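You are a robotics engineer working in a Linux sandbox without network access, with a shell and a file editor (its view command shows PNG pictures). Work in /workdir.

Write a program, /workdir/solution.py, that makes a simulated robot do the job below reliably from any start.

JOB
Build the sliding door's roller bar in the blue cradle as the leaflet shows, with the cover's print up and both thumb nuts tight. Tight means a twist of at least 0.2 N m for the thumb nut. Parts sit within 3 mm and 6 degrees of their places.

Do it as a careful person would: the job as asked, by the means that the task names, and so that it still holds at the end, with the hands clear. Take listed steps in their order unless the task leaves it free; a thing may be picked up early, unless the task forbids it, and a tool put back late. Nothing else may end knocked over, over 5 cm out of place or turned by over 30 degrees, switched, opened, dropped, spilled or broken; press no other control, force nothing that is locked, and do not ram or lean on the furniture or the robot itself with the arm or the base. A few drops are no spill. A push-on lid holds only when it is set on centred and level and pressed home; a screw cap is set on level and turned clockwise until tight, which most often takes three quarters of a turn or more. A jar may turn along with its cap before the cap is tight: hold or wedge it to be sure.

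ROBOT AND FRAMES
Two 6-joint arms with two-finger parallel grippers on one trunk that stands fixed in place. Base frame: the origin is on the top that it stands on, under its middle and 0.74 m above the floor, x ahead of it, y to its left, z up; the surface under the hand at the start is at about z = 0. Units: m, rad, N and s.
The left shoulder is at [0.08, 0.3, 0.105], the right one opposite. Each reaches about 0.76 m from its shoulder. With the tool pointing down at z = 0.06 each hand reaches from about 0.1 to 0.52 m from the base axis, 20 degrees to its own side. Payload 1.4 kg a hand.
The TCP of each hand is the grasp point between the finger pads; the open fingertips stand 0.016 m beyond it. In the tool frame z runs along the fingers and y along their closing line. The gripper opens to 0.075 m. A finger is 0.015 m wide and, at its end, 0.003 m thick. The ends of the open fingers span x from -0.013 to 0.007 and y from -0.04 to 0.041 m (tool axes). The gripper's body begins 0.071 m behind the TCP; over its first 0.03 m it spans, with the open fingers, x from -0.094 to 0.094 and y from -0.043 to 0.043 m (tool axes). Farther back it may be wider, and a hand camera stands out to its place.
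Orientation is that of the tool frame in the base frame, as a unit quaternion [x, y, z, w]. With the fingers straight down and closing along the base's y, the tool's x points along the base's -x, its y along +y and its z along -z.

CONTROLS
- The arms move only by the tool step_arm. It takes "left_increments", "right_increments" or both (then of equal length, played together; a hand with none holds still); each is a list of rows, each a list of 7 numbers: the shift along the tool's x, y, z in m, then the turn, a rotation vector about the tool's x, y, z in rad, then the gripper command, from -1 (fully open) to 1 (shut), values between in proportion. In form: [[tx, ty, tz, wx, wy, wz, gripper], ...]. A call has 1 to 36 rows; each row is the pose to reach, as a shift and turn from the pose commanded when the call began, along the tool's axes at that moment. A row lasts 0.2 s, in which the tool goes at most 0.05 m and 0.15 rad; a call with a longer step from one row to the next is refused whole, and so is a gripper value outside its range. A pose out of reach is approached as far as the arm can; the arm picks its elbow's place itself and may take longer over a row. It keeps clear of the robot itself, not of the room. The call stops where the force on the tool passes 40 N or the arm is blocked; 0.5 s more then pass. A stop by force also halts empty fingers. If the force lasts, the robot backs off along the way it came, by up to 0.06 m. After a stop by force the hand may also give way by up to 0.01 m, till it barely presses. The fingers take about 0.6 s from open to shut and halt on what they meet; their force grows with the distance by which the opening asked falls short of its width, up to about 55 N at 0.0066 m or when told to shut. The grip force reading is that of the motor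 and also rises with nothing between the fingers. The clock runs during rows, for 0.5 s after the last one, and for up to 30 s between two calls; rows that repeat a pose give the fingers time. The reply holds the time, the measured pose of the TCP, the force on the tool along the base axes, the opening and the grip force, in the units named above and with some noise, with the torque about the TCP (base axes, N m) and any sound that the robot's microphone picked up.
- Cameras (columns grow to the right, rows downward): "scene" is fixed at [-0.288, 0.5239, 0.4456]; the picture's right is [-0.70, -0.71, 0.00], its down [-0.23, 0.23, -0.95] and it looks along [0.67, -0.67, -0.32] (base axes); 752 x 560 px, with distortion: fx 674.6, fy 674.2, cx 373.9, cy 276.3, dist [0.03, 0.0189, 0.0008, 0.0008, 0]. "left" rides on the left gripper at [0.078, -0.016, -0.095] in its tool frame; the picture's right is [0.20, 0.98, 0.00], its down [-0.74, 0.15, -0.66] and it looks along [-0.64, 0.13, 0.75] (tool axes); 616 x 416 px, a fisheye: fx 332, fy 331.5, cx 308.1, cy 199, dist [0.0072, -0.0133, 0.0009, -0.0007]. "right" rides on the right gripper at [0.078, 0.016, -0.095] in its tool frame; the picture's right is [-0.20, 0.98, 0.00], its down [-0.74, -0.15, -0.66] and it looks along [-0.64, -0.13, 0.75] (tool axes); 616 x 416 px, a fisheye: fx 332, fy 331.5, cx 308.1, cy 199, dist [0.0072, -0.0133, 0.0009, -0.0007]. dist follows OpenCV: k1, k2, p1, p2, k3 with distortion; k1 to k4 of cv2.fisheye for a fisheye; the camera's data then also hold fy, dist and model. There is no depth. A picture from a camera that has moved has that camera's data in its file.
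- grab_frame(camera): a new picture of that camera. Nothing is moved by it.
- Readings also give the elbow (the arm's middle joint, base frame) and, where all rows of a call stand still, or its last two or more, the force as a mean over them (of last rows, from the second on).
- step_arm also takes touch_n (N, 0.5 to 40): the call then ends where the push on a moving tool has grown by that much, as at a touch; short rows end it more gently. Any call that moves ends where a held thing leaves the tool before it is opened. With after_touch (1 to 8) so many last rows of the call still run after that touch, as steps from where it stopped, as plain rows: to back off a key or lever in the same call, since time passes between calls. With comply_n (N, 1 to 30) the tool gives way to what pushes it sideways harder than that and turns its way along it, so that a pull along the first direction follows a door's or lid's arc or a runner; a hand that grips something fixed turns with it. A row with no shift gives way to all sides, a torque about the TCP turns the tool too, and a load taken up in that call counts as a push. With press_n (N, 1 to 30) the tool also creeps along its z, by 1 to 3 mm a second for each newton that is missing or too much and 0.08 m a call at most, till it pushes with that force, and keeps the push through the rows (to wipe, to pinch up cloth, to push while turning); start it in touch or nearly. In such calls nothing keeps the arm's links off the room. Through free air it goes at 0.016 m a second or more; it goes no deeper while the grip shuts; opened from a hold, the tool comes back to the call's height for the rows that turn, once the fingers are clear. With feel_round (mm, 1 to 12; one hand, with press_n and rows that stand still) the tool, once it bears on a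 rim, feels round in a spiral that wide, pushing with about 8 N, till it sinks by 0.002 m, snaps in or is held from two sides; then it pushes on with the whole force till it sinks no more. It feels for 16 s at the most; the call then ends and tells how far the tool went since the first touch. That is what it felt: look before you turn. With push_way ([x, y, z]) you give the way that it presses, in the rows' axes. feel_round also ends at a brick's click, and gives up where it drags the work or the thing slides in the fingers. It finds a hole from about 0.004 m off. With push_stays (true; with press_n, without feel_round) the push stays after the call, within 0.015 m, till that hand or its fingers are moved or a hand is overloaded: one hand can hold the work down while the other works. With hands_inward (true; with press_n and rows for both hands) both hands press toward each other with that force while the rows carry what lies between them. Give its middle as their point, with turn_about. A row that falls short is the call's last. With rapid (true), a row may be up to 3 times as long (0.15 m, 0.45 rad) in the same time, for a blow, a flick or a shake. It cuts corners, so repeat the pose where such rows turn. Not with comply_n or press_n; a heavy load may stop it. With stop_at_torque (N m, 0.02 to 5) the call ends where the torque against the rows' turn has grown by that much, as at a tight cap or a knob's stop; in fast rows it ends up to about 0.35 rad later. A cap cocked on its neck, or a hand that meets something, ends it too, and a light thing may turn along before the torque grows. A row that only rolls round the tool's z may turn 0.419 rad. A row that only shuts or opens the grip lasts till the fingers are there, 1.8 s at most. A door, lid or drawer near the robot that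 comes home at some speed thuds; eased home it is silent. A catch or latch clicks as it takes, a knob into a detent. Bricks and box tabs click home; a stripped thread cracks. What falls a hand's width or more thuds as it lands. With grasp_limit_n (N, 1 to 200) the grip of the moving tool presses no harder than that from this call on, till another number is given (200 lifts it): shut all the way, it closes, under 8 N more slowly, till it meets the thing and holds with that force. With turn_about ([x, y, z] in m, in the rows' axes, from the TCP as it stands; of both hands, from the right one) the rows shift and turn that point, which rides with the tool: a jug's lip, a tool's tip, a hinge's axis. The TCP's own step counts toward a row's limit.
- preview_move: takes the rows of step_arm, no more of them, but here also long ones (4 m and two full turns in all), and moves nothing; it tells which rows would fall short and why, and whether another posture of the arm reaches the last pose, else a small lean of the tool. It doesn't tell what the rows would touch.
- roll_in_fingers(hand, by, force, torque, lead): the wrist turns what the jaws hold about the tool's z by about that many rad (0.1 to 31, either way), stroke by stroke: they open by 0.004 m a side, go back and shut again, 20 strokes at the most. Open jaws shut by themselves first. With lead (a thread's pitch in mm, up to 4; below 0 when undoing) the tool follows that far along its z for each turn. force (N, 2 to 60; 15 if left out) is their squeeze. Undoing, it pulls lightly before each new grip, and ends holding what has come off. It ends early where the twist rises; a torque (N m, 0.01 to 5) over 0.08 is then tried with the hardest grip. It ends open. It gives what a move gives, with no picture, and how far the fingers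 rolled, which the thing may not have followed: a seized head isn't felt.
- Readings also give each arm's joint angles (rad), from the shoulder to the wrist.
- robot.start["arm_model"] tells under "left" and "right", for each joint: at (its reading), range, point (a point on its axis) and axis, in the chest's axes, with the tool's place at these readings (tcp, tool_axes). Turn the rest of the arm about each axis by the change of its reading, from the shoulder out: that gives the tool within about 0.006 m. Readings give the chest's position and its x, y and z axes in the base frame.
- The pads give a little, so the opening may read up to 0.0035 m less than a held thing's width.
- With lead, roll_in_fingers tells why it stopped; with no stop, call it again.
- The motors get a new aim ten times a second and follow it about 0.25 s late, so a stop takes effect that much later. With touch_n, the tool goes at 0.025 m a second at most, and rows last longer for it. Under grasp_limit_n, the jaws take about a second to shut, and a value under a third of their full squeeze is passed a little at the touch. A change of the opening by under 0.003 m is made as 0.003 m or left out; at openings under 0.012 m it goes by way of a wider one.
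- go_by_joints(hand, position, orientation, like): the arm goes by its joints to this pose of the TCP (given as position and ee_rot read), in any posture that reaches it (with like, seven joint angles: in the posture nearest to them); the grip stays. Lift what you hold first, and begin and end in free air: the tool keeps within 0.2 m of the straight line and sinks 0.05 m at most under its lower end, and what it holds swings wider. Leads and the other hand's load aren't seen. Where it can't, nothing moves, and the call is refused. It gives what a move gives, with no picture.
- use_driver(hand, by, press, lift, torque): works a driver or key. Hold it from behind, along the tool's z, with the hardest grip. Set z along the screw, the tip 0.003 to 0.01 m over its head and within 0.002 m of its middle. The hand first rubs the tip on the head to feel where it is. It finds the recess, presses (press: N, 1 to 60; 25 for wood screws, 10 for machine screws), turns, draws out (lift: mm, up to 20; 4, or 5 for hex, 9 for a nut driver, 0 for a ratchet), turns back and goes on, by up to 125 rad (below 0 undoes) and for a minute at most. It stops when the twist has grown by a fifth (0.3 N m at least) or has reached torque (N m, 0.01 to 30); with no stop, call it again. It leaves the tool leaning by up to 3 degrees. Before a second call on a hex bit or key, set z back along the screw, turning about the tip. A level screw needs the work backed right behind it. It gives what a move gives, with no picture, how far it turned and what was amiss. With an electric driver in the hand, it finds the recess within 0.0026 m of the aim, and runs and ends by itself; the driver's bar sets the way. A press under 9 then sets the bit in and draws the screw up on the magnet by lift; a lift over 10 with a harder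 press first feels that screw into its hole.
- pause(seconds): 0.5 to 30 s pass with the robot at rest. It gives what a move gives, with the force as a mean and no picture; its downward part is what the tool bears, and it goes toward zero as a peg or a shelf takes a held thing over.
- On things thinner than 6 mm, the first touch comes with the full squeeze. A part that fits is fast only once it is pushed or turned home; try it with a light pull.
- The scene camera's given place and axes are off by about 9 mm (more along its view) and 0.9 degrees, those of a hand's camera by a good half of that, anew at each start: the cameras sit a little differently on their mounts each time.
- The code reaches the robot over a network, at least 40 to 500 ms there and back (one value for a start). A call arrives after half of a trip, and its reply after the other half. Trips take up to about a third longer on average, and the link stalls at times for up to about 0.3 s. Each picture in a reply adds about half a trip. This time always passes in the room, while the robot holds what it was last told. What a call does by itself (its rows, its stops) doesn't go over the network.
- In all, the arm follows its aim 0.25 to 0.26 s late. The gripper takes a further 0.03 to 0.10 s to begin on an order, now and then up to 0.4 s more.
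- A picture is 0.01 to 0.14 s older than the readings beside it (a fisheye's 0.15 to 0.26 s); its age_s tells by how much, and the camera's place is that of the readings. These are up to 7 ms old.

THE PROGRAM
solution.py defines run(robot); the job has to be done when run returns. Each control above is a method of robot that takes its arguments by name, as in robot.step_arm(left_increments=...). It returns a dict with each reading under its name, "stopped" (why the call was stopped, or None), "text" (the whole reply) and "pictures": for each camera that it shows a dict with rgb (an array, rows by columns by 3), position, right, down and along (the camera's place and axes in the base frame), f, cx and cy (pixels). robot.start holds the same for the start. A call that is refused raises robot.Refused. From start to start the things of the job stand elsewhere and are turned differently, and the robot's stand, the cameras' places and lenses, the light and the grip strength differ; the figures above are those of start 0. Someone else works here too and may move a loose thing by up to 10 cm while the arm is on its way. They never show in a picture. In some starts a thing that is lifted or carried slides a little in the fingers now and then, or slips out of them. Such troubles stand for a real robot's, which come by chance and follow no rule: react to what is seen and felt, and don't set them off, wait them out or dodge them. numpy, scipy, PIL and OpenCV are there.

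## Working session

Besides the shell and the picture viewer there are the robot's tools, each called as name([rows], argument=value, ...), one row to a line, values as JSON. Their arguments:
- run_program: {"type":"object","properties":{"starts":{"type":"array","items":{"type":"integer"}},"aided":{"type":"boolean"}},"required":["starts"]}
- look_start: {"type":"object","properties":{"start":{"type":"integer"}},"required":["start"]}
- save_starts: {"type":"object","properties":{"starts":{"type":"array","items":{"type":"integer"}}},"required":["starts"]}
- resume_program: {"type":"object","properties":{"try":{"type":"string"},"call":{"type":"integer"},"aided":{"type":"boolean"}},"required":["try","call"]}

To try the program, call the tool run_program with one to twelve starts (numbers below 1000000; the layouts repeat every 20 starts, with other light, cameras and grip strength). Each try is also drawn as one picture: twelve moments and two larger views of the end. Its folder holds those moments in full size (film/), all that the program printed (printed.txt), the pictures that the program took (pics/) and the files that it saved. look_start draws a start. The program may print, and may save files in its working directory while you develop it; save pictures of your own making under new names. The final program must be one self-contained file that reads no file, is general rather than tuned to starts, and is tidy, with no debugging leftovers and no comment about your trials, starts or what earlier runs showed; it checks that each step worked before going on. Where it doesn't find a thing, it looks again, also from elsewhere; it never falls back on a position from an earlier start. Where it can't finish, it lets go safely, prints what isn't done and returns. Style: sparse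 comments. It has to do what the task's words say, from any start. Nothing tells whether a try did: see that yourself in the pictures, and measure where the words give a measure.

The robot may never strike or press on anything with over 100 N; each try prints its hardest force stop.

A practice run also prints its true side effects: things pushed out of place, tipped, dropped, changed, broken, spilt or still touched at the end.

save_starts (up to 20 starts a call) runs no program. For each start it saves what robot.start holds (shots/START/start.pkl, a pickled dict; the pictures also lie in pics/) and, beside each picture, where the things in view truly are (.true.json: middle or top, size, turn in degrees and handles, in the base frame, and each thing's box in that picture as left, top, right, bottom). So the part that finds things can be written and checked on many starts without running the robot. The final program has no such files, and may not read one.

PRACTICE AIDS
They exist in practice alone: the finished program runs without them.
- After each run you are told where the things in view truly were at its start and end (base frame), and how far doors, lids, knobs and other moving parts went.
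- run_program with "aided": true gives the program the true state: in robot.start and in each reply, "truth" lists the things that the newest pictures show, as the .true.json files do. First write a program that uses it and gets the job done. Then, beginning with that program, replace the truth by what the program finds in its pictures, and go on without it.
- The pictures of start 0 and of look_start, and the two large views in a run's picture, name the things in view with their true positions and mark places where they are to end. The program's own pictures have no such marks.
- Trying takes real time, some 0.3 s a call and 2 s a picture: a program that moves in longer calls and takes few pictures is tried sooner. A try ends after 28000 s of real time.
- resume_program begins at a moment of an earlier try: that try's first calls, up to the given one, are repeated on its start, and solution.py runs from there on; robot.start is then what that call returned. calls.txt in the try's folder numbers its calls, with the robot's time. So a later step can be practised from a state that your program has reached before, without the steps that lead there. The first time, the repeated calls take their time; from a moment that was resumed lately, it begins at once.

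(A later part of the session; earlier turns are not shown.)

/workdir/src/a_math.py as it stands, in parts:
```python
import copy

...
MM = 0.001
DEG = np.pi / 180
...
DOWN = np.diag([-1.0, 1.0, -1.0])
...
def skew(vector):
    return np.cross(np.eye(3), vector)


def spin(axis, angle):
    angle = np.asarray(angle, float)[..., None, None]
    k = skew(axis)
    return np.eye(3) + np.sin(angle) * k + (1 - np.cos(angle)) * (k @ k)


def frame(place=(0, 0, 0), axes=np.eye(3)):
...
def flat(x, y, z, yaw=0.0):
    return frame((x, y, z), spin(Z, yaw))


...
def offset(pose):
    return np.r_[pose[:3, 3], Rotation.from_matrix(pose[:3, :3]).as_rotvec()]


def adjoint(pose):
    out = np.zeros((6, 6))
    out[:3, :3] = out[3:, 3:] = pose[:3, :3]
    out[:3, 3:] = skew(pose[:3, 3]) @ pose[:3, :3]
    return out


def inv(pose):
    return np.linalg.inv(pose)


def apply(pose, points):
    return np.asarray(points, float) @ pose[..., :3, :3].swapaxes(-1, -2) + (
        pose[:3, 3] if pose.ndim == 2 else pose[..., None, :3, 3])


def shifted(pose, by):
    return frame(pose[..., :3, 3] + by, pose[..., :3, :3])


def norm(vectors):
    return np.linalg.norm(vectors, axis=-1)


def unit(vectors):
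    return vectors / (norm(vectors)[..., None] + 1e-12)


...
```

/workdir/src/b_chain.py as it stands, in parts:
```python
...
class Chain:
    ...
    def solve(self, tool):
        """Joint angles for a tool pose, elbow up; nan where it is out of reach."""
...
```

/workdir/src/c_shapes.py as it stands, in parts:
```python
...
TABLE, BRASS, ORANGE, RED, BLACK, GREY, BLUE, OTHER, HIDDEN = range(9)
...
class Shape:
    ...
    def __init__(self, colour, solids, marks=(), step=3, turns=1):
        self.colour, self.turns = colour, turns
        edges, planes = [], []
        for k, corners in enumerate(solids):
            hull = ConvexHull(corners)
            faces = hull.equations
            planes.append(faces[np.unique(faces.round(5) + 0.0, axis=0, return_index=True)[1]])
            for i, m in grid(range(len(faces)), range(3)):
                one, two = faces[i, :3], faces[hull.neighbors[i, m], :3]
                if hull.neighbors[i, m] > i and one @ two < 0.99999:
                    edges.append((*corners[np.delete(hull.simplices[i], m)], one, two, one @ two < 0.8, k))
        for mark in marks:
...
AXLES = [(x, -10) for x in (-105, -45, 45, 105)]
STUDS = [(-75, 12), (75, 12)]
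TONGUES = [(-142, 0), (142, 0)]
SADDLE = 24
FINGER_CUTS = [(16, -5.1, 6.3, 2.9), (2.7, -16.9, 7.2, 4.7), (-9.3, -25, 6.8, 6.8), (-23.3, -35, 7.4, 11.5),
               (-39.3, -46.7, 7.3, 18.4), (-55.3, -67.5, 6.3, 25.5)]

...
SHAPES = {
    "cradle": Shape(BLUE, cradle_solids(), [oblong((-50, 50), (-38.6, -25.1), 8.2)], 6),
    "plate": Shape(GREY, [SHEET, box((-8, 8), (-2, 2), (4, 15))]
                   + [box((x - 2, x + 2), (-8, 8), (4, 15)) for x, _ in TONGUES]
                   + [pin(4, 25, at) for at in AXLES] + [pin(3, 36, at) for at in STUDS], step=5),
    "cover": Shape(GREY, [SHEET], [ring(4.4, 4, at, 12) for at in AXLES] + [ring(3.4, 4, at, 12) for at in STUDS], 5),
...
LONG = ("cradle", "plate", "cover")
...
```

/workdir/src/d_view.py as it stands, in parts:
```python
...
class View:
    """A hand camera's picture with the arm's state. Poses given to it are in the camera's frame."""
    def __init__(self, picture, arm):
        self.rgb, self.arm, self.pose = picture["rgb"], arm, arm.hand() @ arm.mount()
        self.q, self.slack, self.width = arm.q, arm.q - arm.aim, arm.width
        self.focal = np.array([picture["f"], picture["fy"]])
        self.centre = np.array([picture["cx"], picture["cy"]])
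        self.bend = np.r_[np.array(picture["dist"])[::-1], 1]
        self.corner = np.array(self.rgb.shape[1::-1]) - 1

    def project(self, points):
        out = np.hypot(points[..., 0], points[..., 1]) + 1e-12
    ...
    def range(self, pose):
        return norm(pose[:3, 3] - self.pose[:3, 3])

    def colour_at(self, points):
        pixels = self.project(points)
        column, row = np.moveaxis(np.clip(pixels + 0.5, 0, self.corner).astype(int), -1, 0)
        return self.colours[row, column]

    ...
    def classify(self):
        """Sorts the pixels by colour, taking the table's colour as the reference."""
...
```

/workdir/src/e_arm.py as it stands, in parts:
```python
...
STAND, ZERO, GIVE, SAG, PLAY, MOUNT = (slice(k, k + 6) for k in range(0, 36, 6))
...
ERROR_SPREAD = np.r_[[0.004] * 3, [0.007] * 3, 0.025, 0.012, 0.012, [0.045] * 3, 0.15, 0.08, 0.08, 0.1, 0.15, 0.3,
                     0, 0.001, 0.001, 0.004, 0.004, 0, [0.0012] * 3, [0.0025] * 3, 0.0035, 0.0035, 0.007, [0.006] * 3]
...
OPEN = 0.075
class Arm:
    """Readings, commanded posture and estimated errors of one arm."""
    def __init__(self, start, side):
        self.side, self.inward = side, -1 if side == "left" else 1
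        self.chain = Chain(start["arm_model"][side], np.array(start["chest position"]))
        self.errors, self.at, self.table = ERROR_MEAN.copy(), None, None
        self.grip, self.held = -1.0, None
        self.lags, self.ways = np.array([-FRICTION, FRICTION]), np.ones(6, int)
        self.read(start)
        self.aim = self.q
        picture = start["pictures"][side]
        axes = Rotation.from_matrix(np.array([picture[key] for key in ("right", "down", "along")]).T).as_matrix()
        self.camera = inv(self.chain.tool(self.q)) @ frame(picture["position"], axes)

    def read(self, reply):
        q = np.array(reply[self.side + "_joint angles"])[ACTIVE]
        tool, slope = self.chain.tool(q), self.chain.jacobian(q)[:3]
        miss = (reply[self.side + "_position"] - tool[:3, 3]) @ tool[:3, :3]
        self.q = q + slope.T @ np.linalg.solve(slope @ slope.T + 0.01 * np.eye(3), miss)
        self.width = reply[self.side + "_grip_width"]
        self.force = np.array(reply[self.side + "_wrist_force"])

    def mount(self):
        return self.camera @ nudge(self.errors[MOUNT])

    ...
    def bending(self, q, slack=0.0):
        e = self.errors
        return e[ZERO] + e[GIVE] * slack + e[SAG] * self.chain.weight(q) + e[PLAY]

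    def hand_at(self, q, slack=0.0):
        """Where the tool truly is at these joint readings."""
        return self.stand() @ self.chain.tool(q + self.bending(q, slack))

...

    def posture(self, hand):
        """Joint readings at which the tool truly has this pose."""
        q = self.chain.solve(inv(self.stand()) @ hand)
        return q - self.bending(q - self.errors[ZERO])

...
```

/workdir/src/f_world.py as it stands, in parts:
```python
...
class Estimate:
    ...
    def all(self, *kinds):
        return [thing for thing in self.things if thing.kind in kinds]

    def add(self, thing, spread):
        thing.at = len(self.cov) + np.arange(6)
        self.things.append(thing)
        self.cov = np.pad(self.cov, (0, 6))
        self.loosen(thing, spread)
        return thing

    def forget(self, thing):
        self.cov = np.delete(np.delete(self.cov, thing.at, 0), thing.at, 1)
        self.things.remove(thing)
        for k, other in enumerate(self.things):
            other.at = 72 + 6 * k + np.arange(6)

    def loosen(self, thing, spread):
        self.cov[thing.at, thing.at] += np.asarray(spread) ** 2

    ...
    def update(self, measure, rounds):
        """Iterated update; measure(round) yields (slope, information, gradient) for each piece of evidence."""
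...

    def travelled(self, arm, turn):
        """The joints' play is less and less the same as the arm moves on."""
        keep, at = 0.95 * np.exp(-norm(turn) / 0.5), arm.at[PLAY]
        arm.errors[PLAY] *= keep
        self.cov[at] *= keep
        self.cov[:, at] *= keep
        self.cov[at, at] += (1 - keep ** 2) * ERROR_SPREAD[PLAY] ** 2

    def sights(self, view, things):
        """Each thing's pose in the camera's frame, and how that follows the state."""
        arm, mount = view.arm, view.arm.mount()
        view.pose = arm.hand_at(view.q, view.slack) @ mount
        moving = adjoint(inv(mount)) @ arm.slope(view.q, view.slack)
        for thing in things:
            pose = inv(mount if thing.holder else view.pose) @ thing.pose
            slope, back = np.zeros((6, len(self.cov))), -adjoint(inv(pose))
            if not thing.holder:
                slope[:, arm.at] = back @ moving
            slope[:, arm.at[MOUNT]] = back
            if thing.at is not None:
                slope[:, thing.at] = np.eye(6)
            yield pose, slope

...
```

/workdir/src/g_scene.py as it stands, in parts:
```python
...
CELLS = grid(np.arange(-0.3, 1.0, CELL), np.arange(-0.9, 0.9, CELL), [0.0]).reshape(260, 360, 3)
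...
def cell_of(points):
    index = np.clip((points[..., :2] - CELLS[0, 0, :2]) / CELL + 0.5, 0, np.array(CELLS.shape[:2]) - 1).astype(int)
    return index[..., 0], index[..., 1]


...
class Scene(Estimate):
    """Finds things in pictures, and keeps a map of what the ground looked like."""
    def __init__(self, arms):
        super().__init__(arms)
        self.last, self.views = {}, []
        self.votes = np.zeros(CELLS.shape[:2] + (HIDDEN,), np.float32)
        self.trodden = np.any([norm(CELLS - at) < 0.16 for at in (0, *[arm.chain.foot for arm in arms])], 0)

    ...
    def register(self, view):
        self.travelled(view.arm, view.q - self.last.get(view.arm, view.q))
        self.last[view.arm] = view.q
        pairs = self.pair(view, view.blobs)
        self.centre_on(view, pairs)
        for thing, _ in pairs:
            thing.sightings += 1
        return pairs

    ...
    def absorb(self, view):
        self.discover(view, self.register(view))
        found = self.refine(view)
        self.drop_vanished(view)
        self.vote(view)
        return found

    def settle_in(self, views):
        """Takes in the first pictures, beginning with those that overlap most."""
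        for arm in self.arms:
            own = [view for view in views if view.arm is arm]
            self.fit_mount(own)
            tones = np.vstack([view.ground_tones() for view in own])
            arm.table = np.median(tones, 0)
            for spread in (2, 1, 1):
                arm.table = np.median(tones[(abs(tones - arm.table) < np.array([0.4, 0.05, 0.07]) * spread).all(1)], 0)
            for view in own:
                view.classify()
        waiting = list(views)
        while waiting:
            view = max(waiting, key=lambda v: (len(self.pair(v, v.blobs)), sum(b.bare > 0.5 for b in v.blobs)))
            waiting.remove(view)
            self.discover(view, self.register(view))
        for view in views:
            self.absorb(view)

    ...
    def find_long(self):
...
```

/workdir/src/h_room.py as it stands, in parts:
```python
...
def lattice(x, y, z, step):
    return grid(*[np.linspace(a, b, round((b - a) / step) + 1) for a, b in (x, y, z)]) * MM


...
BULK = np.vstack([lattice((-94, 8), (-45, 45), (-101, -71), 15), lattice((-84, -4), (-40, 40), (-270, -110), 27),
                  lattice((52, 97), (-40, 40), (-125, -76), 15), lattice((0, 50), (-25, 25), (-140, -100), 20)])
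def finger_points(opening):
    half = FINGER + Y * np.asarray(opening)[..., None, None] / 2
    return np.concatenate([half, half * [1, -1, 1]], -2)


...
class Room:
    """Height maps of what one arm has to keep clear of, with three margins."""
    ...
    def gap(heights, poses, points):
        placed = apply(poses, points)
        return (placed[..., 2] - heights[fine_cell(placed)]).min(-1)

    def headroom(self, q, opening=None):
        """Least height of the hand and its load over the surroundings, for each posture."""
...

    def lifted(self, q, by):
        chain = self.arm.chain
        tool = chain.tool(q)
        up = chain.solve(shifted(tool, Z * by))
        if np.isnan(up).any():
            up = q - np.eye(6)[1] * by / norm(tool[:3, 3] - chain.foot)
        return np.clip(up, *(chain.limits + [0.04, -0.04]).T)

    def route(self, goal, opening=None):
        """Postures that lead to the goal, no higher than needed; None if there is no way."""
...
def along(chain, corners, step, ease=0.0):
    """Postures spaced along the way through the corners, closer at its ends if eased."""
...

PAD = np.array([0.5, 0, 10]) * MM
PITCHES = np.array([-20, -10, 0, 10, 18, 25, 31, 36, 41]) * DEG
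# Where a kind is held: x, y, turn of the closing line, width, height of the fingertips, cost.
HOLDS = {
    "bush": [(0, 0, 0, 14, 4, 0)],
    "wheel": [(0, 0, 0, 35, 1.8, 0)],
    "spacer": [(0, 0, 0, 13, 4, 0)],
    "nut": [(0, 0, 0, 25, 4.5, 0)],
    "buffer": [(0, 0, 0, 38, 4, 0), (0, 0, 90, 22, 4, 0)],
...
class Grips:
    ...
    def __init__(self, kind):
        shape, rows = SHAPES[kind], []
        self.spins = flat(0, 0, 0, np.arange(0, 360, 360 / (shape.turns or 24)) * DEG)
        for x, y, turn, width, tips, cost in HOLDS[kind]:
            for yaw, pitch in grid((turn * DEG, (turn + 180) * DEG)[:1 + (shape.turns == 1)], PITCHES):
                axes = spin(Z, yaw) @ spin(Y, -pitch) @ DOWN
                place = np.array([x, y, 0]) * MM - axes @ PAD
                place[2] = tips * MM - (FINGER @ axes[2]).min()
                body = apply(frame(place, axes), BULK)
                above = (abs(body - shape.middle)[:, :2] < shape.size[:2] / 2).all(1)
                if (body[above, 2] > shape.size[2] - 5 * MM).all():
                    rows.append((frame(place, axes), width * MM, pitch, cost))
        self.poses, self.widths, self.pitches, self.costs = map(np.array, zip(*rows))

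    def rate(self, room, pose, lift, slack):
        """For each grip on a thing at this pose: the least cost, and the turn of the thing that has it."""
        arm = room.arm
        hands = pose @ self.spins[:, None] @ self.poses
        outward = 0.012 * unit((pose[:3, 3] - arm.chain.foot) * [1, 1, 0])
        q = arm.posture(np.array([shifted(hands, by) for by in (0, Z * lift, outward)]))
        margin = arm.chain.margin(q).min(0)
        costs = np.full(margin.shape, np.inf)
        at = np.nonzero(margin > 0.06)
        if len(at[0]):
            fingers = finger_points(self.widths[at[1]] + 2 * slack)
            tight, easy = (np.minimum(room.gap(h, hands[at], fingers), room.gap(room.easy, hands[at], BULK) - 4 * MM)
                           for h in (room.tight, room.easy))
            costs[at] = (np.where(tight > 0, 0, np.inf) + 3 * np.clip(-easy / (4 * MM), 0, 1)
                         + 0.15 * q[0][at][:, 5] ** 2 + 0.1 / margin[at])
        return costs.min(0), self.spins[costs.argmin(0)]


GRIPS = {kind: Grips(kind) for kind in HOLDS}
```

```bash
cd /workdir; python3 - <<'E'
p='/workdir/src/d_view.py'; s=open(p).read()
s=s.replace("""        self.corner = np.array(self.rgb.shape[1::-1]) - 1
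""","""        self.corner = np.array(self.rgb.shape[1::-1]) - 1
        self.mix, self.colours, self.blobs = np.eye(3), None, []
""")
open(p,'w').write(s)
p='/workdir/src/e_arm.py'; s=open(p).read()
s=s.replace('''    def posture(self, hand):''','''    def posture(self, hand, slack=0.0):''').replace("return q - self.bending(q - self.errors[ZERO])","return q - self.bending(q - self.errors[ZERO], slack)")
s=s.replace("        self.aim = self.q\n","        self.aim = self.noted = self.q\n")
open(p,'w').write(s)
p='/workdir/src/f_world.py'; s=open(p).read()
a=s.index("    def travelled("); b=s.index("    def sights(")
s=s[:a]+'''    def travelled(self, arm, q):
        """The joints' play is less and less the same as the arm moves on."""
        keep, at = 0.98 * np.exp(-norm(q - arm.noted) / 0.5), arm.at[PLAY]
        arm.errors[PLAY] *= keep
        arm.noted = q
        self.cov[at] *= keep
        self.cov[:, at] *= keep
        self.cov[at, at] += (1 - keep ** 2) * ERROR_SPREAD[PLAY] ** 2

    def hand_over(self, thing, arm, taken):
        """Moves a thing's pose from the base frame into the tool frame, or back."""
        self.travelled(arm, arm.q)
        within = inv(arm.hand()) @ thing.pose if taken else thing.pose
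        link = np.eye(len(self.cov))
        link[np.ix_(thing.at, arm.at)] = adjoint(inv(within)) @ arm.slope(arm.q, arm.q - arm.aim) * (-1 if taken else 1)
        self.cov = link @ self.cov @ link.T
        thing.pose, thing.holder, arm.held = (within, arm, thing) if taken else (arm.hand() @ within, None, None)

    def loosen_in_hand(self, thing, spread):
        """As loosen, with the spread given along and about the tool's axes."""
        axes = np.kron(np.eye(2), thing.pose[:3, :3].T) * spread
        self.cov[np.ix_(thing.at, thing.at)] += axes @ axes.T

    def squeeze(self, thing, grip):
        """The fingers centre what they hold and square it to themselves."""
        centre, across = apply(grip, PAD), grip[:3, 1]
        if not thing.shape.turns:
            across = unit(thing.pose[1, :3] * [1, 1, 0])
        self.loosen_in_hand(thing, [0.3 * MM, 5 * MM, 0.2 * MM, 0.05, 0.01, 0.1])

        def measure(_):
            axes, slope = thing.pose[:3, :3], np.zeros((3, len(self.cov)))
            slope[0, thing.at] = np.r_[axes[1], -axes[1] @ skew(centre)]
            slope[1:, thing.at[3:]] = -axes[::2] @ skew(across)
            weight = np.diag(np.array([0.15 * MM, 0.01, 0.01]) ** -2)
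            yield slope, weight, weight @ np.r_[apply(thing.pose, centre)[1], axes[::2] @ across]

        self.update(measure, range(2))

'''+s[b:]
open(p,'w').write(s)
p='/workdir/src/g_scene.py'; s=open(p).read()
s=s.replace("""        self.travelled(view.arm, view.q - self.last.get(view.arm, view.q))
        self.last[view.arm] = view.q
""","""        self.travelled(view.arm, view.q)
""").replace("self.last, self.views = {}, []","self.views = []")
open(p,'w').write(s)
p='/workdir/src/h_room.py'; s=open(p).read()
a=s.index("    def rate(self"); b=s.index("GRIPS = ")
s=s[:a].rstrip()+"\n\n\n"+s[b:]
s=s.replace("PAD = np.array([0.5, 0, 10]) * MM\n","")
s=s.replace("        self.spins = flat(0, 0, 0, np.arange(0, 360, 360 / (shape.turns or 24)) * DEG)\n","")
s=s.replace('''    def lifted(self''','''    def rate(self, poses, grips, widths, lift):
        """For each grip: the least cost of holding a thing so at one of these poses, and that tool pose."""
        arm, hands = self.arm, poses[:, None] @ grips
        outward = 0.01 * unit((poses[0, :3, 3] - arm.chain.foot) * [1, 1, 0])
        q = arm.posture(np.array([shifted(hands, by) for by in (0, Z * lift, outward)]))
        margin = arm.chain.margin(q).min(0)
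        costs, at = np.full(margin.shape, np.inf), np.nonzero(margin > 0.05)
        if len(at[0]):
            fingers, body = finger_points(widths[at[1]]), self.gap(self.easy, hands[at], BULK) - 3 * MM
            tight, easy = (np.minimum(self.gap(heights, hands[at], fingers), body) for heights in (self.tight, self.easy))
            costs[at] = (np.where(tight > 0, 0, np.inf) + 3 * np.clip(-easy / (4 * MM), 0, 1) + 0.1 / margin[at]
                         + 0.2 * q[0][at][:, 5] ** 2 + 0.15 * norm(q[0][at] - arm.q) ** 0.5)
        return costs.min(0), hands[costs.argmin(0), range(len(grips))]

    def lifted(self''')
open(p,'w').write(s)
p='/workdir/src/c_shapes.py'; s=open(p).read()
s=s.replace("        self.colour, self.turns = colour, turns\n","        self.colour, self.turns = colour, turns\n        self.spins = flat(0, 0, 0, np.arange(0, 360, 360 / (turns or 24)) * DEG)\n")
s=s.replace("SADDLE = 24\n","SADDLE = 24\nPAD = np.array([0.5, 0, 10]) * MM\n")
open(p,'w').write(s)
E
cat > src/i_move.py <<'E'


# ---------------------------------------------------------------- moving and looking

BACK_OFF = np.array([0.010, 0.018, 0.018, 0.018, 0.012, 0.012])
# Where the hand stands to look about: distance from the arm's foot, height, outward lean in degrees.
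OUTLOOKS = [(0.16, 0.14, -3), (0.23, 0.19, 15), (0.24, 0.25, 35), (0.36, 0.21, 22), (0.45, 0.17, 28)]


class Mover:
    """Moves the arms by way of their joint angles, making up for friction, and takes pictures."""

    def __init__(self, robot):
        self.robot = robot
        self.arms = [Arm(robot.start, side) for side in ("left", "right")]
        self.scene = Scene(self.arms)
        self.unsure = set(self.arms)

    def call(self, name, **arguments):
        reply = getattr(self.robot, name)(**arguments)
        for arm in self.arms:
            arm.read(reply)
        return reply

    def sync(self, arm):
        """Makes the commanded pose a known one again."""
        if arm in self.unsure:
            tool = arm.chain.tool(arm.q)
            arm.aim = arm.q
            self.call("go_by_joints", hand=arm.side, position=tool[:3, 3].tolist(),
                      orientation=Rotation.from_matrix(tool[:3, :3]).as_quat().tolist(), like=np.insert(arm.q, 2, 0).tolist())
            self.unsure.discard(arm)

    def send(self, arm, aims, **options):
        """Plays the commanded postures; gives the reason if it was stopped."""
        steps = [arm.aim]
        for aim in aims:
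            move = offset(inv(arm.chain.tool(steps[-1])) @ arm.chain.tool(aim))
            steps += list(np.linspace(steps[-1], aim, 2 + int(max(norm(move[:3]) / 0.046, norm(move[3:]) / 0.138)))[1:])
        for first in range(0, len(steps) - 1, 36):
            part = np.array(steps[first:first + 37])
            tools = arm.chain.tool(part)
            rows = [[*offset(pose).tolist(), arm.grip] for pose in inv(tools[0]) @ tools[1:]]
            reply = self.call("step_arm", **{arm.side + "_increments": rows}, **options)
            arm.aim = part[-1]
            if reply["stopped"] or "reach" in reply["text"] or "press_n" in options:
                self.unsure.add(arm)
            if reply["stopped"]:
                dense = along(arm.chain, part, MM)
                nearest = dense[norm(arm.chain.tool(dense)[:, :3, 3] - arm.chain.tool(arm.q)[:3, 3]).argmin()]
                arm.aim = nearest if "row's line" in reply["text"] else arm.q
                return reply["stopped"]

    def follow(self, arm, postures, **options):
        """Leads each joint by what it lags, so that the readings pass through the postures."""
        aims = []
        for last, q in zip([arm.q, *postures], postures):
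            arm.ways = np.where(abs(q - last) > 1e-4, q > last, arm.ways)
            aims.append(q + arm.lags[arm.ways, range(6)])
        return self.send(arm, aims + [aims[-1]] * 2, **options)

    def set_fingers(self, arm, opening):
        arm.grip = float(np.clip(1 - 2 * opening / OPEN, -1, 1))
        self.send(arm, [arm.aim] * 2)

    def way_to(self, arm, goal):
        self.sync(arm)
        corners = Room(self.scene, arm).route(goal, max(arm.width, OPEN * (1 - arm.grip) / 2))
        return None if corners is None else along(arm.chain, corners, 0.025 if arm.held else 0.032, 0.7)[1:]

    def travel(self, arm, goal):
        way = self.way_to(arm, goal)
        return way is not None and not self.follow(arm, way)

    @staticmethod
    def descent(arm, hand, rise):
        """Postures of a last stretch from above, in which every joint keeps to one way."""
        back = arm.posture(shifted(hand, Z * rise)) - arm.posture(hand)
        ways = (back < 0.003).astype(int)
        ways[1:4] = back[1:4] < 0
        goal = arm.posture(hand, -arm.lags[ways, range(6)])
        extra = np.where(ways, -1, 1) * np.maximum(abs(back), BACK_OFF) - back
        share = np.array([1, 1, 0.85, 0.65, 0.47, 0.32, 0.2, 0.11, 0.04, 0])[:, None]
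        return goal + share * back + share ** 2 * extra

    def arrive(self, arm, hand, rise=0.012, afar=False):
        """Comes down on a pose to within a millimetre or so, and learns the joints' lag."""
        last = self.descent(arm, hand, rise)
        if arm.chain.margin(last).min() < 0:
            return False
        way = self.way_to(arm, last[0]) if afar else along(arm.chain, np.array([arm.q, last[0]]), 0.012)[1:]
        if way is None or self.follow(arm, [*way, *last[1:]]):
            return False
        arm.lags[arm.ways, range(6)] += 0.8 * np.clip(last[-1] - arm.q, -0.01, 0.01)
        return True

    def rise(self, arm, by):
        """Straight up, out of a grip or a seat."""
        hands = shifted(arm.hand(), Z * np.linspace(0, by, 3 + int(by / 0.006))[:, None] ** 1.3 / by ** 0.3)
        postures = arm.posture(hands)
        postures += arm.q - postures[0]
        postures = postures[arm.chain.margin(postures) > 0]
        return len(postures) > 1 and not self.follow(arm, postures[1:])

    def picture(self, arm):
        return View(self.robot.grab_frame(camera=arm.side)["pictures"][arm.side], arm)

    def look(self, arm):
        view = self.picture(arm)
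        view.classify()
        return self.scene.absorb(view)

    @staticmethod
    def outlook(arm, heading, reach, height, lean):
        turned = frame(arm.chain.foot, spin(Z, heading * DEG * arm.inward))
        return arm.chain.solve(turned @ frame((reach, 0, height), spin(Y, -lean * DEG) @ DOWN))

    def first_look(self):
        """Each arm draws in and looks over the middle of the table, which also shows up its errors."""
        views = []
        for arm in self.arms:
            self.sync(arm)
            drawn_in = np.r_[arm.q[0], self.outlook(arm, 0, 0.2, 0.15, 5)[1:]]
            self.follow(arm, along(arm.chain, np.array([arm.q, drawn_in]), 0.03, 0.7)[1:])
        for arm in self.arms:
            for k, (heading, level) in enumerate([(12, 0), (12, 1), (12, 2), (55, 2), (55, 1), (55, 0), (30, 1), (5, 0)]):
                goal = self.outlook(arm, heading, *OUTLOOKS[level])
                goal[4:] += np.array([0.1 * (level == 1), 0.5]) * (-1) ** k
                self.follow(arm, along(arm.chain, np.array([arm.q, goal]), 0.03, 0.7)[1:])
                views.append(self.picture(arm))
        self.scene.settle_in(views)
        self.scene.find_long()

    def make_way(self, arm):
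        """Parks the other arm."""
        other, = set(self.arms) - {arm}
        for heading in (-50, -30, -10, 5):
            goal = self.outlook(other, heading, 0.16, 0.14, 0)
            if norm(goal - other.q) < 0.1:
                return
            if Room(self.scene, other).headroom(goal[None])[0] > 0.03 and self.travel(other, goal):
                return

    def search(self, done, wanted, most=30):
        """Looks about, where most of the wanted ground shows, until done() holds."""
        wanted, options = wanted[::4, ::4].copy(), []
        lens = self.scene.lens
        for arm, heading, level in itertools.product(self.arms, range(-110, 111, 20), range(len(OUTLOOKS))):
            q = self.outlook(arm, heading, *OUTLOOKS[level])
            seen = apply(inv(arm.hand_at(q) @ arm.mount()), CELLS[::4, ::4])
            clear = (lens[arm].colour_at(seen) != HIDDEN) * np.clip((0.65 - norm(seen)) / 0.3, 0, 1)
            options.append((arm, q, clear))
        while not done() and most:
            rooms = {arm: Room(self.scene, arm) for arm in self.arms}
            free = [option for option in options if rooms[option[0]].headroom(option[1][None], OPEN)[0] > 0.04]
            best = max(free, key=lambda o: (o[2] * wanted).sum() / (3 + norm(o[1] - o[0].q)), default=None)
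            if best is None or (best[2] * wanted).sum() < 2:
                break
            options = [option for option in options if option is not best]
            arm, q, clear = best
            arm.grip = arm.grip if arm.held else -1.0
            if abs(arm.hand_at(q)[1, 3]) < 0.15:
                self.make_way(arm)
            if self.travel(arm, q):
                self.look(arm)
                self.scene.find_long()
                wanted *= 1 - 0.8 * clear
                most -= 1
        return done()
E
sed -i 's/^import copy$/import copy\nimport itertools/' src/a_math.py
python3 - <<'E'
p='/workdir/src/g_scene.py'; s=open(p).read()
s=s.replace("        self.views = []\n        self.votes","        self.views, self.lens = [], {}\n        self.votes")
s=s.replace("""            for view in own:
                view.classify()
""","""            for view in own:
                view.classify()
            self.lens[arm] = own[0]
""")
open(p,'w').write(s)
E
cat > src/j_job.py <<'E'


# ---------------------------------------------------------------- the job

class Step:
    """A part's place on its base, and how far above it the part first meets what takes it (mm)."""

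    def __init__(self, kind, at, z, entry, base="plate"):
        self.kind, self.base, self.seat, self.entry = kind, base, flat(*np.r_[at, z] * MM), entry * MM


STEPS = ([Step("plate", (0, 0), SADDLE, 4, "cradle")] + [Step("bush", at, 4, 21) for at in AXLES]
         + [Step("wheel", at, 6, 13) for at in AXLES] + [Step("spacer", at, 4, 32) for at in STUDS]
         + [Step("guide", (0, 0), 4, 11)] + [Step("buffer", at, 4, 11) for at in TONGUES]
         + [Step("cover", (0, 0), 20, 16)] + [Step("nut", at, 24, 12) for at in STUDS])
HOVER = 0.035
WIDE, NARROW = 9 * MM, 5 * MM


class Builder(Mover):

    def goal(self, step):
        return self.scene.all(step.base)[0].pose @ step.seat

    def loose(self, kind):
        return [thing for thing in self.scene.all(kind) if not thing.fitted and not thing.holder]

    def workspace(self):
        reach = np.min([norm(CELLS - arm.chain.foot) for arm in self.arms], 0)
        cradles = self.scene.all("cradle")
        if not cradles:
            return 1.0 * (reach < 0.6)
        along_it, behind = np.moveaxis(apply(inv(cradles[0].pose), CELLS), 2, 0)[:2]
        return 1.0 * (reach < 0.8) * (abs(along_it) < 0.6) * (abs(behind) < 0.3)

    def survey(self):
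        def complete():
            return all(len(self.scene.all(kind)) >= sum(step.kind == kind for step in STEPS) for kind in HOLDS)

        self.first_look()
        self.search(lambda: self.scene.all("cradle"), self.workspace())
        self.search(complete, self.workspace() * 0.3 ** self.scene.votes.sum(2), 14)

    def free_spots(self, room, thing):
        """Poses on the bare table, among the job's things, with room around them."""
        shape, votes = thing.shape, self.scene.votes
        known = np.array([t.pose[:2, 3] for t in self.scene.things if t.sightings > 1 or t.kind in LONG])
        hull = ConvexHull(np.vstack([known, *[arm.chain.foot[:2] for arm in self.arms]])).equations
        bare = (votes[..., TABLE] > 0.7 * votes.sum(2) + 0.3) & ((CELLS[..., :2] @ hull[:, :2].T + hull[:, 2]).max(2) < 0.03)
        places = CELLS[::5, ::5][bare[::5, ::5]]
        yaws = np.arange(0, 360 / shape.turns, 30) * DEG if shape.turns else np.zeros(1)
        poses = frame(places[:, None], spin(Z, yaws)).reshape(-1, 4, 4)
        half = shape.size / MM / 2 + 6
        under = lattice((-half[0], half[0]), (-half[1], half[1]), (0, 0), 12) + shape.middle * [1, 1, 0]
        return poses[(room.gap(room.wide, poses, under) >= 0) & bare[cell_of(apply(poses, under))].all(1)]

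    def plan(self, step):
        """The cheapest way on: (cost, thing, arm, grip, tool pose, spot on the table or None for the seat)."""
        grips, spins = GRIPS[step.kind], SHAPES[step.kind].spins
        lean, plans, rooms = (grips.pitches / 0.5) ** 2, [], {arm: Room(self.scene, arm) for arm in self.arms}
        seating = {arm: room.rate(self.goal(step) @ spins, grips.poses, grips.widths + NARROW, step.entry + 0.016)[0]
                   + 4 * lean + grips.costs for arm, room in rooms.items()}

        def taking(room, pose):
            costs, hands = room.rate(pose @ spins, grips.poses, grips.widths + WIDE, HOVER)
            return costs + 0.7 * lean + grips.costs, hands

        for thing, arm in itertools.product(self.loose(step.kind), self.arms):
            costs, hands = taking(Room(self.scene, arm, thing), thing.pose)
            costs += 3 / (1 + thing.sightings)
            k = np.argmin(costs + seating[arm])
            plans.append((costs[k] + seating[arm][k], thing, arm, k, hands[k], None, costs, hands))
        direct = min(plans, key=lambda plan: plan[0])
        _, thing, arm, _, _, _, costs, hands = min(plans, key=lambda plan: plan[6].min())
        second = min(self.arms, key=lambda a: seating[a].min())
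        plans = [direct[:6]]
        if direct[0] > costs.min() + seating[second].min() + 5:
            spots = self.free_spots(rooms[arm], thing)
            awkward = sum((norm(spots[:, :3, 3] - a.chain.foot) - 0.33) ** 2 for a in (arm, second))
            awkward += 0.1 * norm(spots[:, :3, 3] - thing.pose[:3, 3]) ** 2 + 0.01 * np.random.rand(len(spots))
            for spot in spots[np.argsort(awkward)[:30]]:
                there = costs + rooms[arm].rate(spot @ spins, grips.poses, grips.widths + WIDE, HOVER)[0]
                onward = (taking(rooms[second], spot)[0] + seating[second]).min()
                k = there.argmin()
                plans.append((there[k] + onward + 2, thing, arm, k, hands[k], spot))
        return min(plans, key=lambda plan: plan[0])

    def grasp(self, arm, thing, k, hand):
        grips = GRIPS[thing.kind]
        arm.grip = float(1 - 2 * (grips.widths[k] + WIDE) / OPEN)
        for _ in range(3):
            if not self.arrive(arm, hand, 0.018):
                break
            miss = arm.hand()[:3, 3] - hand[:3, 3]
            if norm(miss) < 1.5 * MM:
                break
        self.set_fingers(arm, 0)
        if -4 * MM < arm.width - grips.widths[k] < 2.5 * MM and arm.width > MM:
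            self.scene.hand_over(thing, arm, True)
            self.scene.squeeze(thing, inv(thing.pose @ inv(thing.pose) @ hand) @ hand @ grips.poses[k])
            self.scene.views = []
            arm.holding = grips.widths[k], arm.width
        else:
            self.set_fingers(arm, grips.widths[k] + WIDE)
        self.rise(arm, 0.025)
        return arm.held

    def still_held(self, arm):
        if abs(arm.width - arm.holding[1]) < 2.5 * MM:
            return True
        self.scene.forget(arm.held)
        arm.held = None

    def let_go(self, arm, slack):
        thing = arm.held
        self.scene.hand_over(thing, arm, False)
        self.scene.loosen(thing, [0.7 * MM] * 3 + [0.02, 0.02, 0.02 * (thing.shape.turns > 0)])
        self.set_fingers(arm, arm.holding[0] + slack)
        self.scene.views = []
        self.rise(arm, HOVER)
        self.sync(arm)
        arm.grip = float(1 - 2 * min(arm.holding[0] + 0.03, OPEN) / OPEN)
        self.send(arm, [arm.aim] * 3)
        return self.look(arm).get(thing, 0)

    def bring(self, arm, goal, lift, slack):
        """Carries the held thing to above its goal. Gives the turn of the goal that suits the hand."""
        thing, room = arm.held, Room(self.scene, arm)
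        cost, hand = room.rate(goal @ thing.shape.spins, inv(thing.pose)[None], np.array([arm.holding[0] + slack]), lift)
        if np.isinf(cost[0]) or not self.arrive(arm, shifted(hand[0], Z * lift), afar=True) or not self.still_held(arm):
            return None
        self.scene.loosen_in_hand(thing, [0.3 * MM, 0, 0.3 * MM, 0, 0.02, 0])
        self.look(arm)
        return thing.shape.spins[np.argmin(norm((goal @ thing.shape.spins - hand[0] @ thing.pose)[:, :2, 0]))]

    def set_down(self, arm, spot):
        turn = self.bring(arm, spot, 0.02, WIDE)
        if turn is not None:
            self.arrive(arm, spot @ turn @ inv(arm.held.pose))
            self.let_go(arm, WIDE)

    def insert(self, arm, step):
        thing = arm.held
        turn = self.bring(arm, self.goal(step), step.entry + 0.016, NARROW)
        if turn is None:
            return False

        def hand(height):
            return shifted(self.goal(step), Z * height) @ turn @ inv(thing.pose)

        def miss():
            return offset(inv(self.goal(step) @ turn) @ arm.hand() @ thing.pose)

        for _ in range(4):
            self.arrive(arm, hand(step.entry + 3 * MM))
            self.look(arm)
            self.note("hover", miss())
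            if norm(miss()[:2]) < 0.7 * MM:
                break
        heights = np.arange(step.entry + 2 * MM, -3.5 * MM, -1.5 * MM)
        stopped = self.follow(arm, arm.posture(np.array([hand(h) for h in heights]), arm.q - arm.aim), touch_n=12)
        self.note("down", miss(), stopped)
        if miss()[2] > step.entry - 2 * MM:
            way = (arm.hand()[:3, :3].T @ -Z).tolist()
            self.send(arm, [arm.aim] * 3, press_n=12, feel_round=3, push_way=way)
            self.note("felt", miss())
        if miss()[2] > MM and step.kind != "nut":
            way = (arm.hand()[:3, :3].T @ -Z).tolist()
            self.send(arm, [arm.aim] * 8, press_n=20, push_way=way)
            self.note("pressed", miss())
        self.look(arm)
        self.note("looked", miss())
        if step.kind == "nut":
            self.call("roll_in_fingers", hand=arm.side, by=31, force=20, torque=0.3, lead=1.0)
            self.unsure.add(arm)
            self.note("rolled", miss())
        thing.fitted = True
        share = self.let_go(arm, NARROW)
        error = offset(inv(self.goal(step) @ turn) @ thing.pose)
        self.note("released", error, share)
        thing.fitted = thing in self.scene.things and share > 0.4 and norm(error[:2]) < 3 * MM and abs(error[2]) < 3 * MM
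        return thing.fitted or step.kind == "nut"

    def note(self, *what):
        pass

    def fit(self, step):
        found, ready = {}, None
        for _ in range(14):
            if not self.loose(step.kind) and not self.search(lambda: self.loose(step.kind), self.workspace()):
                return False
            cost, thing, arm, k, hand, spot = self.plan(step)
            if np.isinf(cost):
                return False
            hover = shifted(hand, Z * HOVER)
            away = offset(inv(hover) @ arm.hand())
            if ready is not arm or found.get(thing, 0) < 0.5 or norm(away[:3]) > 0.012 or norm(away[3:]) > 0.3:
                self.make_way(arm)
                arm.grip = float(1 - 2 * min(GRIPS[step.kind].widths[k] + 0.03, OPEN) / OPEN)
                self.arrive(arm, hover, afar=True)
                self.scene.loosen(thing, [MM, MM, 0, 0, 0, 0.02 * (thing.shape.turns > 0)])
                found, ready = self.look(arm), arm
                if found.get(thing, 0) < 0.5 and thing in self.scene.things:
                    self.scene.forget(thing)
                continue
            ready = None
            if not self.grasp(arm, thing, k, hand):
                continue
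            if spot is not None:
                self.set_down(arm, spot)
            elif self.insert(arm, step):
                return True
            if arm.held:
                return False
        return False


def run(robot):
    builder = Builder(robot)
    builder.survey()
    for step in STEPS:
        if not builder.fit(step):
            print("Not done:", step.kind, "and what follows it.")
            return
E
sed -i 's|self.scene.squeeze(thing, inv(thing.pose @ inv(thing.pose) @ hand) @ hand @ grips.poses\[k\])|self.scene.squeeze(thing, grip)|; s|^        grips = GRIPS\[thing.kind\]$|        grips, grip = GRIPS[thing.kind], inv(thing.pose) @ hand|' src/j_job.py
cat > dev/x_debug.py <<'E'


import pickle, os, time, traceback, functools
np.set_printoptions(precision=1,suppress=True,linewidth=220)
_U=np.r_[[1e3]*3,[1/DEG]*3]; _F=None; _S=dict(depth=0,pic=dict(left=0,right=0),calls=0,t=0,truth={},snaps=[])
def _log(*a):
    global _F
    _F=_F or open('log.txt','w',buffering=1); print('  '*_S['depth']+' '.join(str(x) for x in a),file=_F)
def _fmt(x):
    if isinstance(x,Arm): return x.side[0].upper()
    if isinstance(x,Thing): return '%s%s'%(x.kind,'(held)' if x.holder else (x.pose[:3,3]*1e3).round().astype(int))
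    if isinstance(x,Step): return '%s@%s'%(x.kind,(x.seat[:2,3]*1e3).round().astype(int))
    if isinstance(x,np.ndarray) and x.shape==(4,4): return 'T%s'%(x[:3,3]*1e3).round().astype(int)
    if isinstance(x,np.ndarray): return str(x.round(2).tolist()) if x.size<=6 else 'arr'
    if isinstance(x,(float,np.floating)): return '%.3g'%x
    if isinstance(x,(tuple,list)): return '('+' '.join(_fmt(y) for y in x[:8])+')'
    if isinstance(x,dict): return '{'+' '.join('%s:%s'%(k.kind if isinstance(k,Thing) else k,_fmt(v)) for k,v in x.items())+'}'
    return 'fn' if callable(x) else str(x)
class _Rec:
    def __init__(s,robot): s.r=robot; s.start=robot.start; s.Refused=robot.Refused; s.log=[('start',{},s.slim(robot.start))]
    def slim(s,d):
        d=dict(d); d['pictures']={k:{a:b for a,b in p.items() if a!='rgb'} for k,p in (d.get('pictures') or {}).items()}; return d
    def __getattr__(s,name):
        def f(**kw):
            try: d=getattr(s.r,name)(**kw)
            except s.Refused as e: _log('REFUSED',name,e); raise
            s.log.append((name,kw,s.slim(d))); _S['calls']+=1; _S['t']=d.get('time',_S['t'])
            if name=='grab_frame': _S['pic'][kw['camera']]+=1; _S['truth']=d.get('truth') or []
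            opts={k:v for k,v in kw.items() if 'increments' not in k and k!='push_way'}
            if name not in('grab_frame','go_by_joints') and (d['stopped'] or opts or 'reach' in d['text'] or 'sound' in d['text']):
                side='left' if 'left_increments' in kw or kw.get('hand')=='left' else 'right'
                _log('#%d'%_S['calls'],name,opts,'F',d[side+'_wrist_force'],'w',d[side+'_grip_width'],'|',' / '.join(l for l in d['text'].split('\n') if not l.startswith(('left_','right_','chest','time')))[:400])
            return d
        return f
def _wrap(cls,name,nest=True,after=None):
    f=getattr(cls,name)
    def g(self,*a,**kw):
        head='%s %s'%(name,' '.join([_fmt(x) for x in a]+['%s=%s'%(k,_fmt(v)) for k,v in kw.items()]))
        if nest: _log('[%d #%d] %s'%(_S['t'],_S['calls'],head)); _S['depth']+=1
        try: r=f(self,*a,**kw)
        finally: _S['depth']-=nest
        extra=after(self,r,*a) if after else ''
        _log(*(['  ->',_fmt(r),extra] if nest else [head,'->',_fmt(r),extra])); return r
    setattr(cls,name,g)
_absorb=Scene.absorb
def _snap(self,view):
    v=copy.copy(view); v.rgb=v.colours=None; v.blobs=[]; st=(v,self.arms,self.things,self.cov.astype(np.float32))
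    pickle.dump((_S['calls'],view.arm.side,_S['pic'][view.arm.side],pickle.dumps(_plain(st))),_S.setdefault('sf',None) or _S.__setitem__('sf',open('snaps.pkl','wb')) or _S['sf']); _S['sf'].flush()
    before=view.arm.hand_at(view.q,view.slack); T={t:t.pose.copy() for t in self.things}; r=_absorb(self,view)
    _S['jump']=offset(inv(before)@view.arm.hand_at(view.q,view.slack))*_U; _S['new']=[_fmt(t) for t in self.things if t not in T]; _S['gone']=[_fmt(t) for t in T if t not in self.things]
    h=view.arm.held; _S['slid']=(np.kron(np.eye(2),h.pose[:3,:3])@offset(inv(T[h])@h.pose))*_U if h in T else ''
    return r
def _plain(st):
    v,arms,things,cov=st
    return dict(view={k:x for k,x in vars(v).items() if k!='arm'},arms=[{k:x for k,x in vars(a).items() if k not in('held','chain')} for a in arms],cov=cov,
                things=[dict({k:x for k,x in vars(t).items() if k not in('shape','holder','step')},holder=t.holder and t.holder.side) for t in things])
Scene.absorb=_snap
_wrap(Mover,'look',False,lambda s,r,a:'#%d jump %s'%(_S['calls'],_S['jump'])+''.join(' %s %s'%(k,_S[k]) for k in('slid','new','gone') if len(_S[k])))
_wrap(Mover,'arrive',False,lambda s,r,a,h,*_:'miss %s'%(np.r_[a.hand()[:3,3]-h[:3,3],offset(inv(h)@a.hand())[3:]]*_U))
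_wrap(Mover,'travel',False)
_wrap(Builder,'plan',False,lambda s,r,st:'pitch %d width %d'%(round(GRIPS[st.kind].pitches[r[3]]/DEG),GRIPS[st.kind].widths[r[3]]*1e3))
for _n in _NESTED if '_NESTED' in dir() else ('survey','search','fit','grasp','insert','set_down'): _wrap(Builder,_n,True,(lambda s,r,a,*_:'width %.1f'%(a.width*1e3)) if _n=='grasp' else None)
Builder.note=lambda s,w,e,*a:_log(w,e*_U,*[_fmt(x) for x in a])
_run=run
def run(robot):
    R=_Rec(robot); t=time.process_time()
    try: _run(R)
    except Exception: _log(traceback.format_exc()); print(traceback.format_exc()[-600:])
    print('calls',_S['calls'],'pics',sum(_S['pic'].values()),'sim',round(_S['t']),'cpu',round(time.process_time()-t)); pickle.dump(R.log,open('log.pkl','wb'))
E
cd dev; python3 t13.py | head -16; cd ..; python3 dev/build.py dev/x_debug.py; python3 -c "import solution"
```

```text
start22 6.1 3 3   rms [0.73 0.69 0.34] worst bush [-1.66 -0.23 -0.53]
start23 5.4 3 3 -bush  rms [0.56 0.45 0.41] worst bush [-1.55  0.06 -0.52]
start25 6.1 3 3 +nut(9)  rms [0.67 0.69 0.62] worst plate [-0.48  0.64  2.07]
start26 5.9 3 3 -buffer  rms [0.68 0.46 0.49] worst bush [-1.73  0.31 -0.51]
start27 5.4 3 3 -buffer -buffer  rms [1.72 0.8  0.41] worst guide [-5.81  1.06 -0.5 ]
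start28 6.0 3 3 -spacer  rms [1.07 3.02 0.61] worst wheel [-2.25  6.75 -0.  ]
start29 3.9 3 3 -bush -bush -wheel  rms [0.61 1.33 0.31] worst nut [0.67 3.18 0.  ]
start30 6.1 3 3 -bush -buffer  rms [0.35 0.64 0.41] worst wheel [0.42 1.68 0.02]
start33 6.0 3 3 -buffer +spacer(0)  rms [0.75 0.96 0.57] worst guide [-1.1  -3.34 -0.5 ]
start35 6.2 2 3 -bush  rms [0.82 0.78 0.44] worst plate [ 2.39  0.66 -1.2 ]
start37 5.8 2 3 +nut(22) +buffer(0)  rms [1.24 0.55 0.48] worst buffer [ 2.22  0.13 -0.5 ]
start39 5.9 3 3 +nut(5)  rms [0.75 0.41 0.35] worst bush [-1.36  1.33 -0.53]
_start0 6.0 3 3 +spacer(0) +spacer(0)  rms [0.88 0.49 0.62] worst bush [-2.75 -0.23 -0.5 ]
_start1 6.0 2 3 -bush -buffer +nut(8)  rms [0.9  0.48 0.32] worst plate [2.1  0.3  0.27]
start12 5.9 3 3 -bush +nut(13) +bush(6)  rms [0.58 0.59 0.46] worst plate [ 0.81 -1.18  0.59]
_start4 5.5 3 3 +nut(5) +buffer(0)  rms [1.78 0.81 0.43] worst guide [-6.21  2.07 -0.5 ]
```

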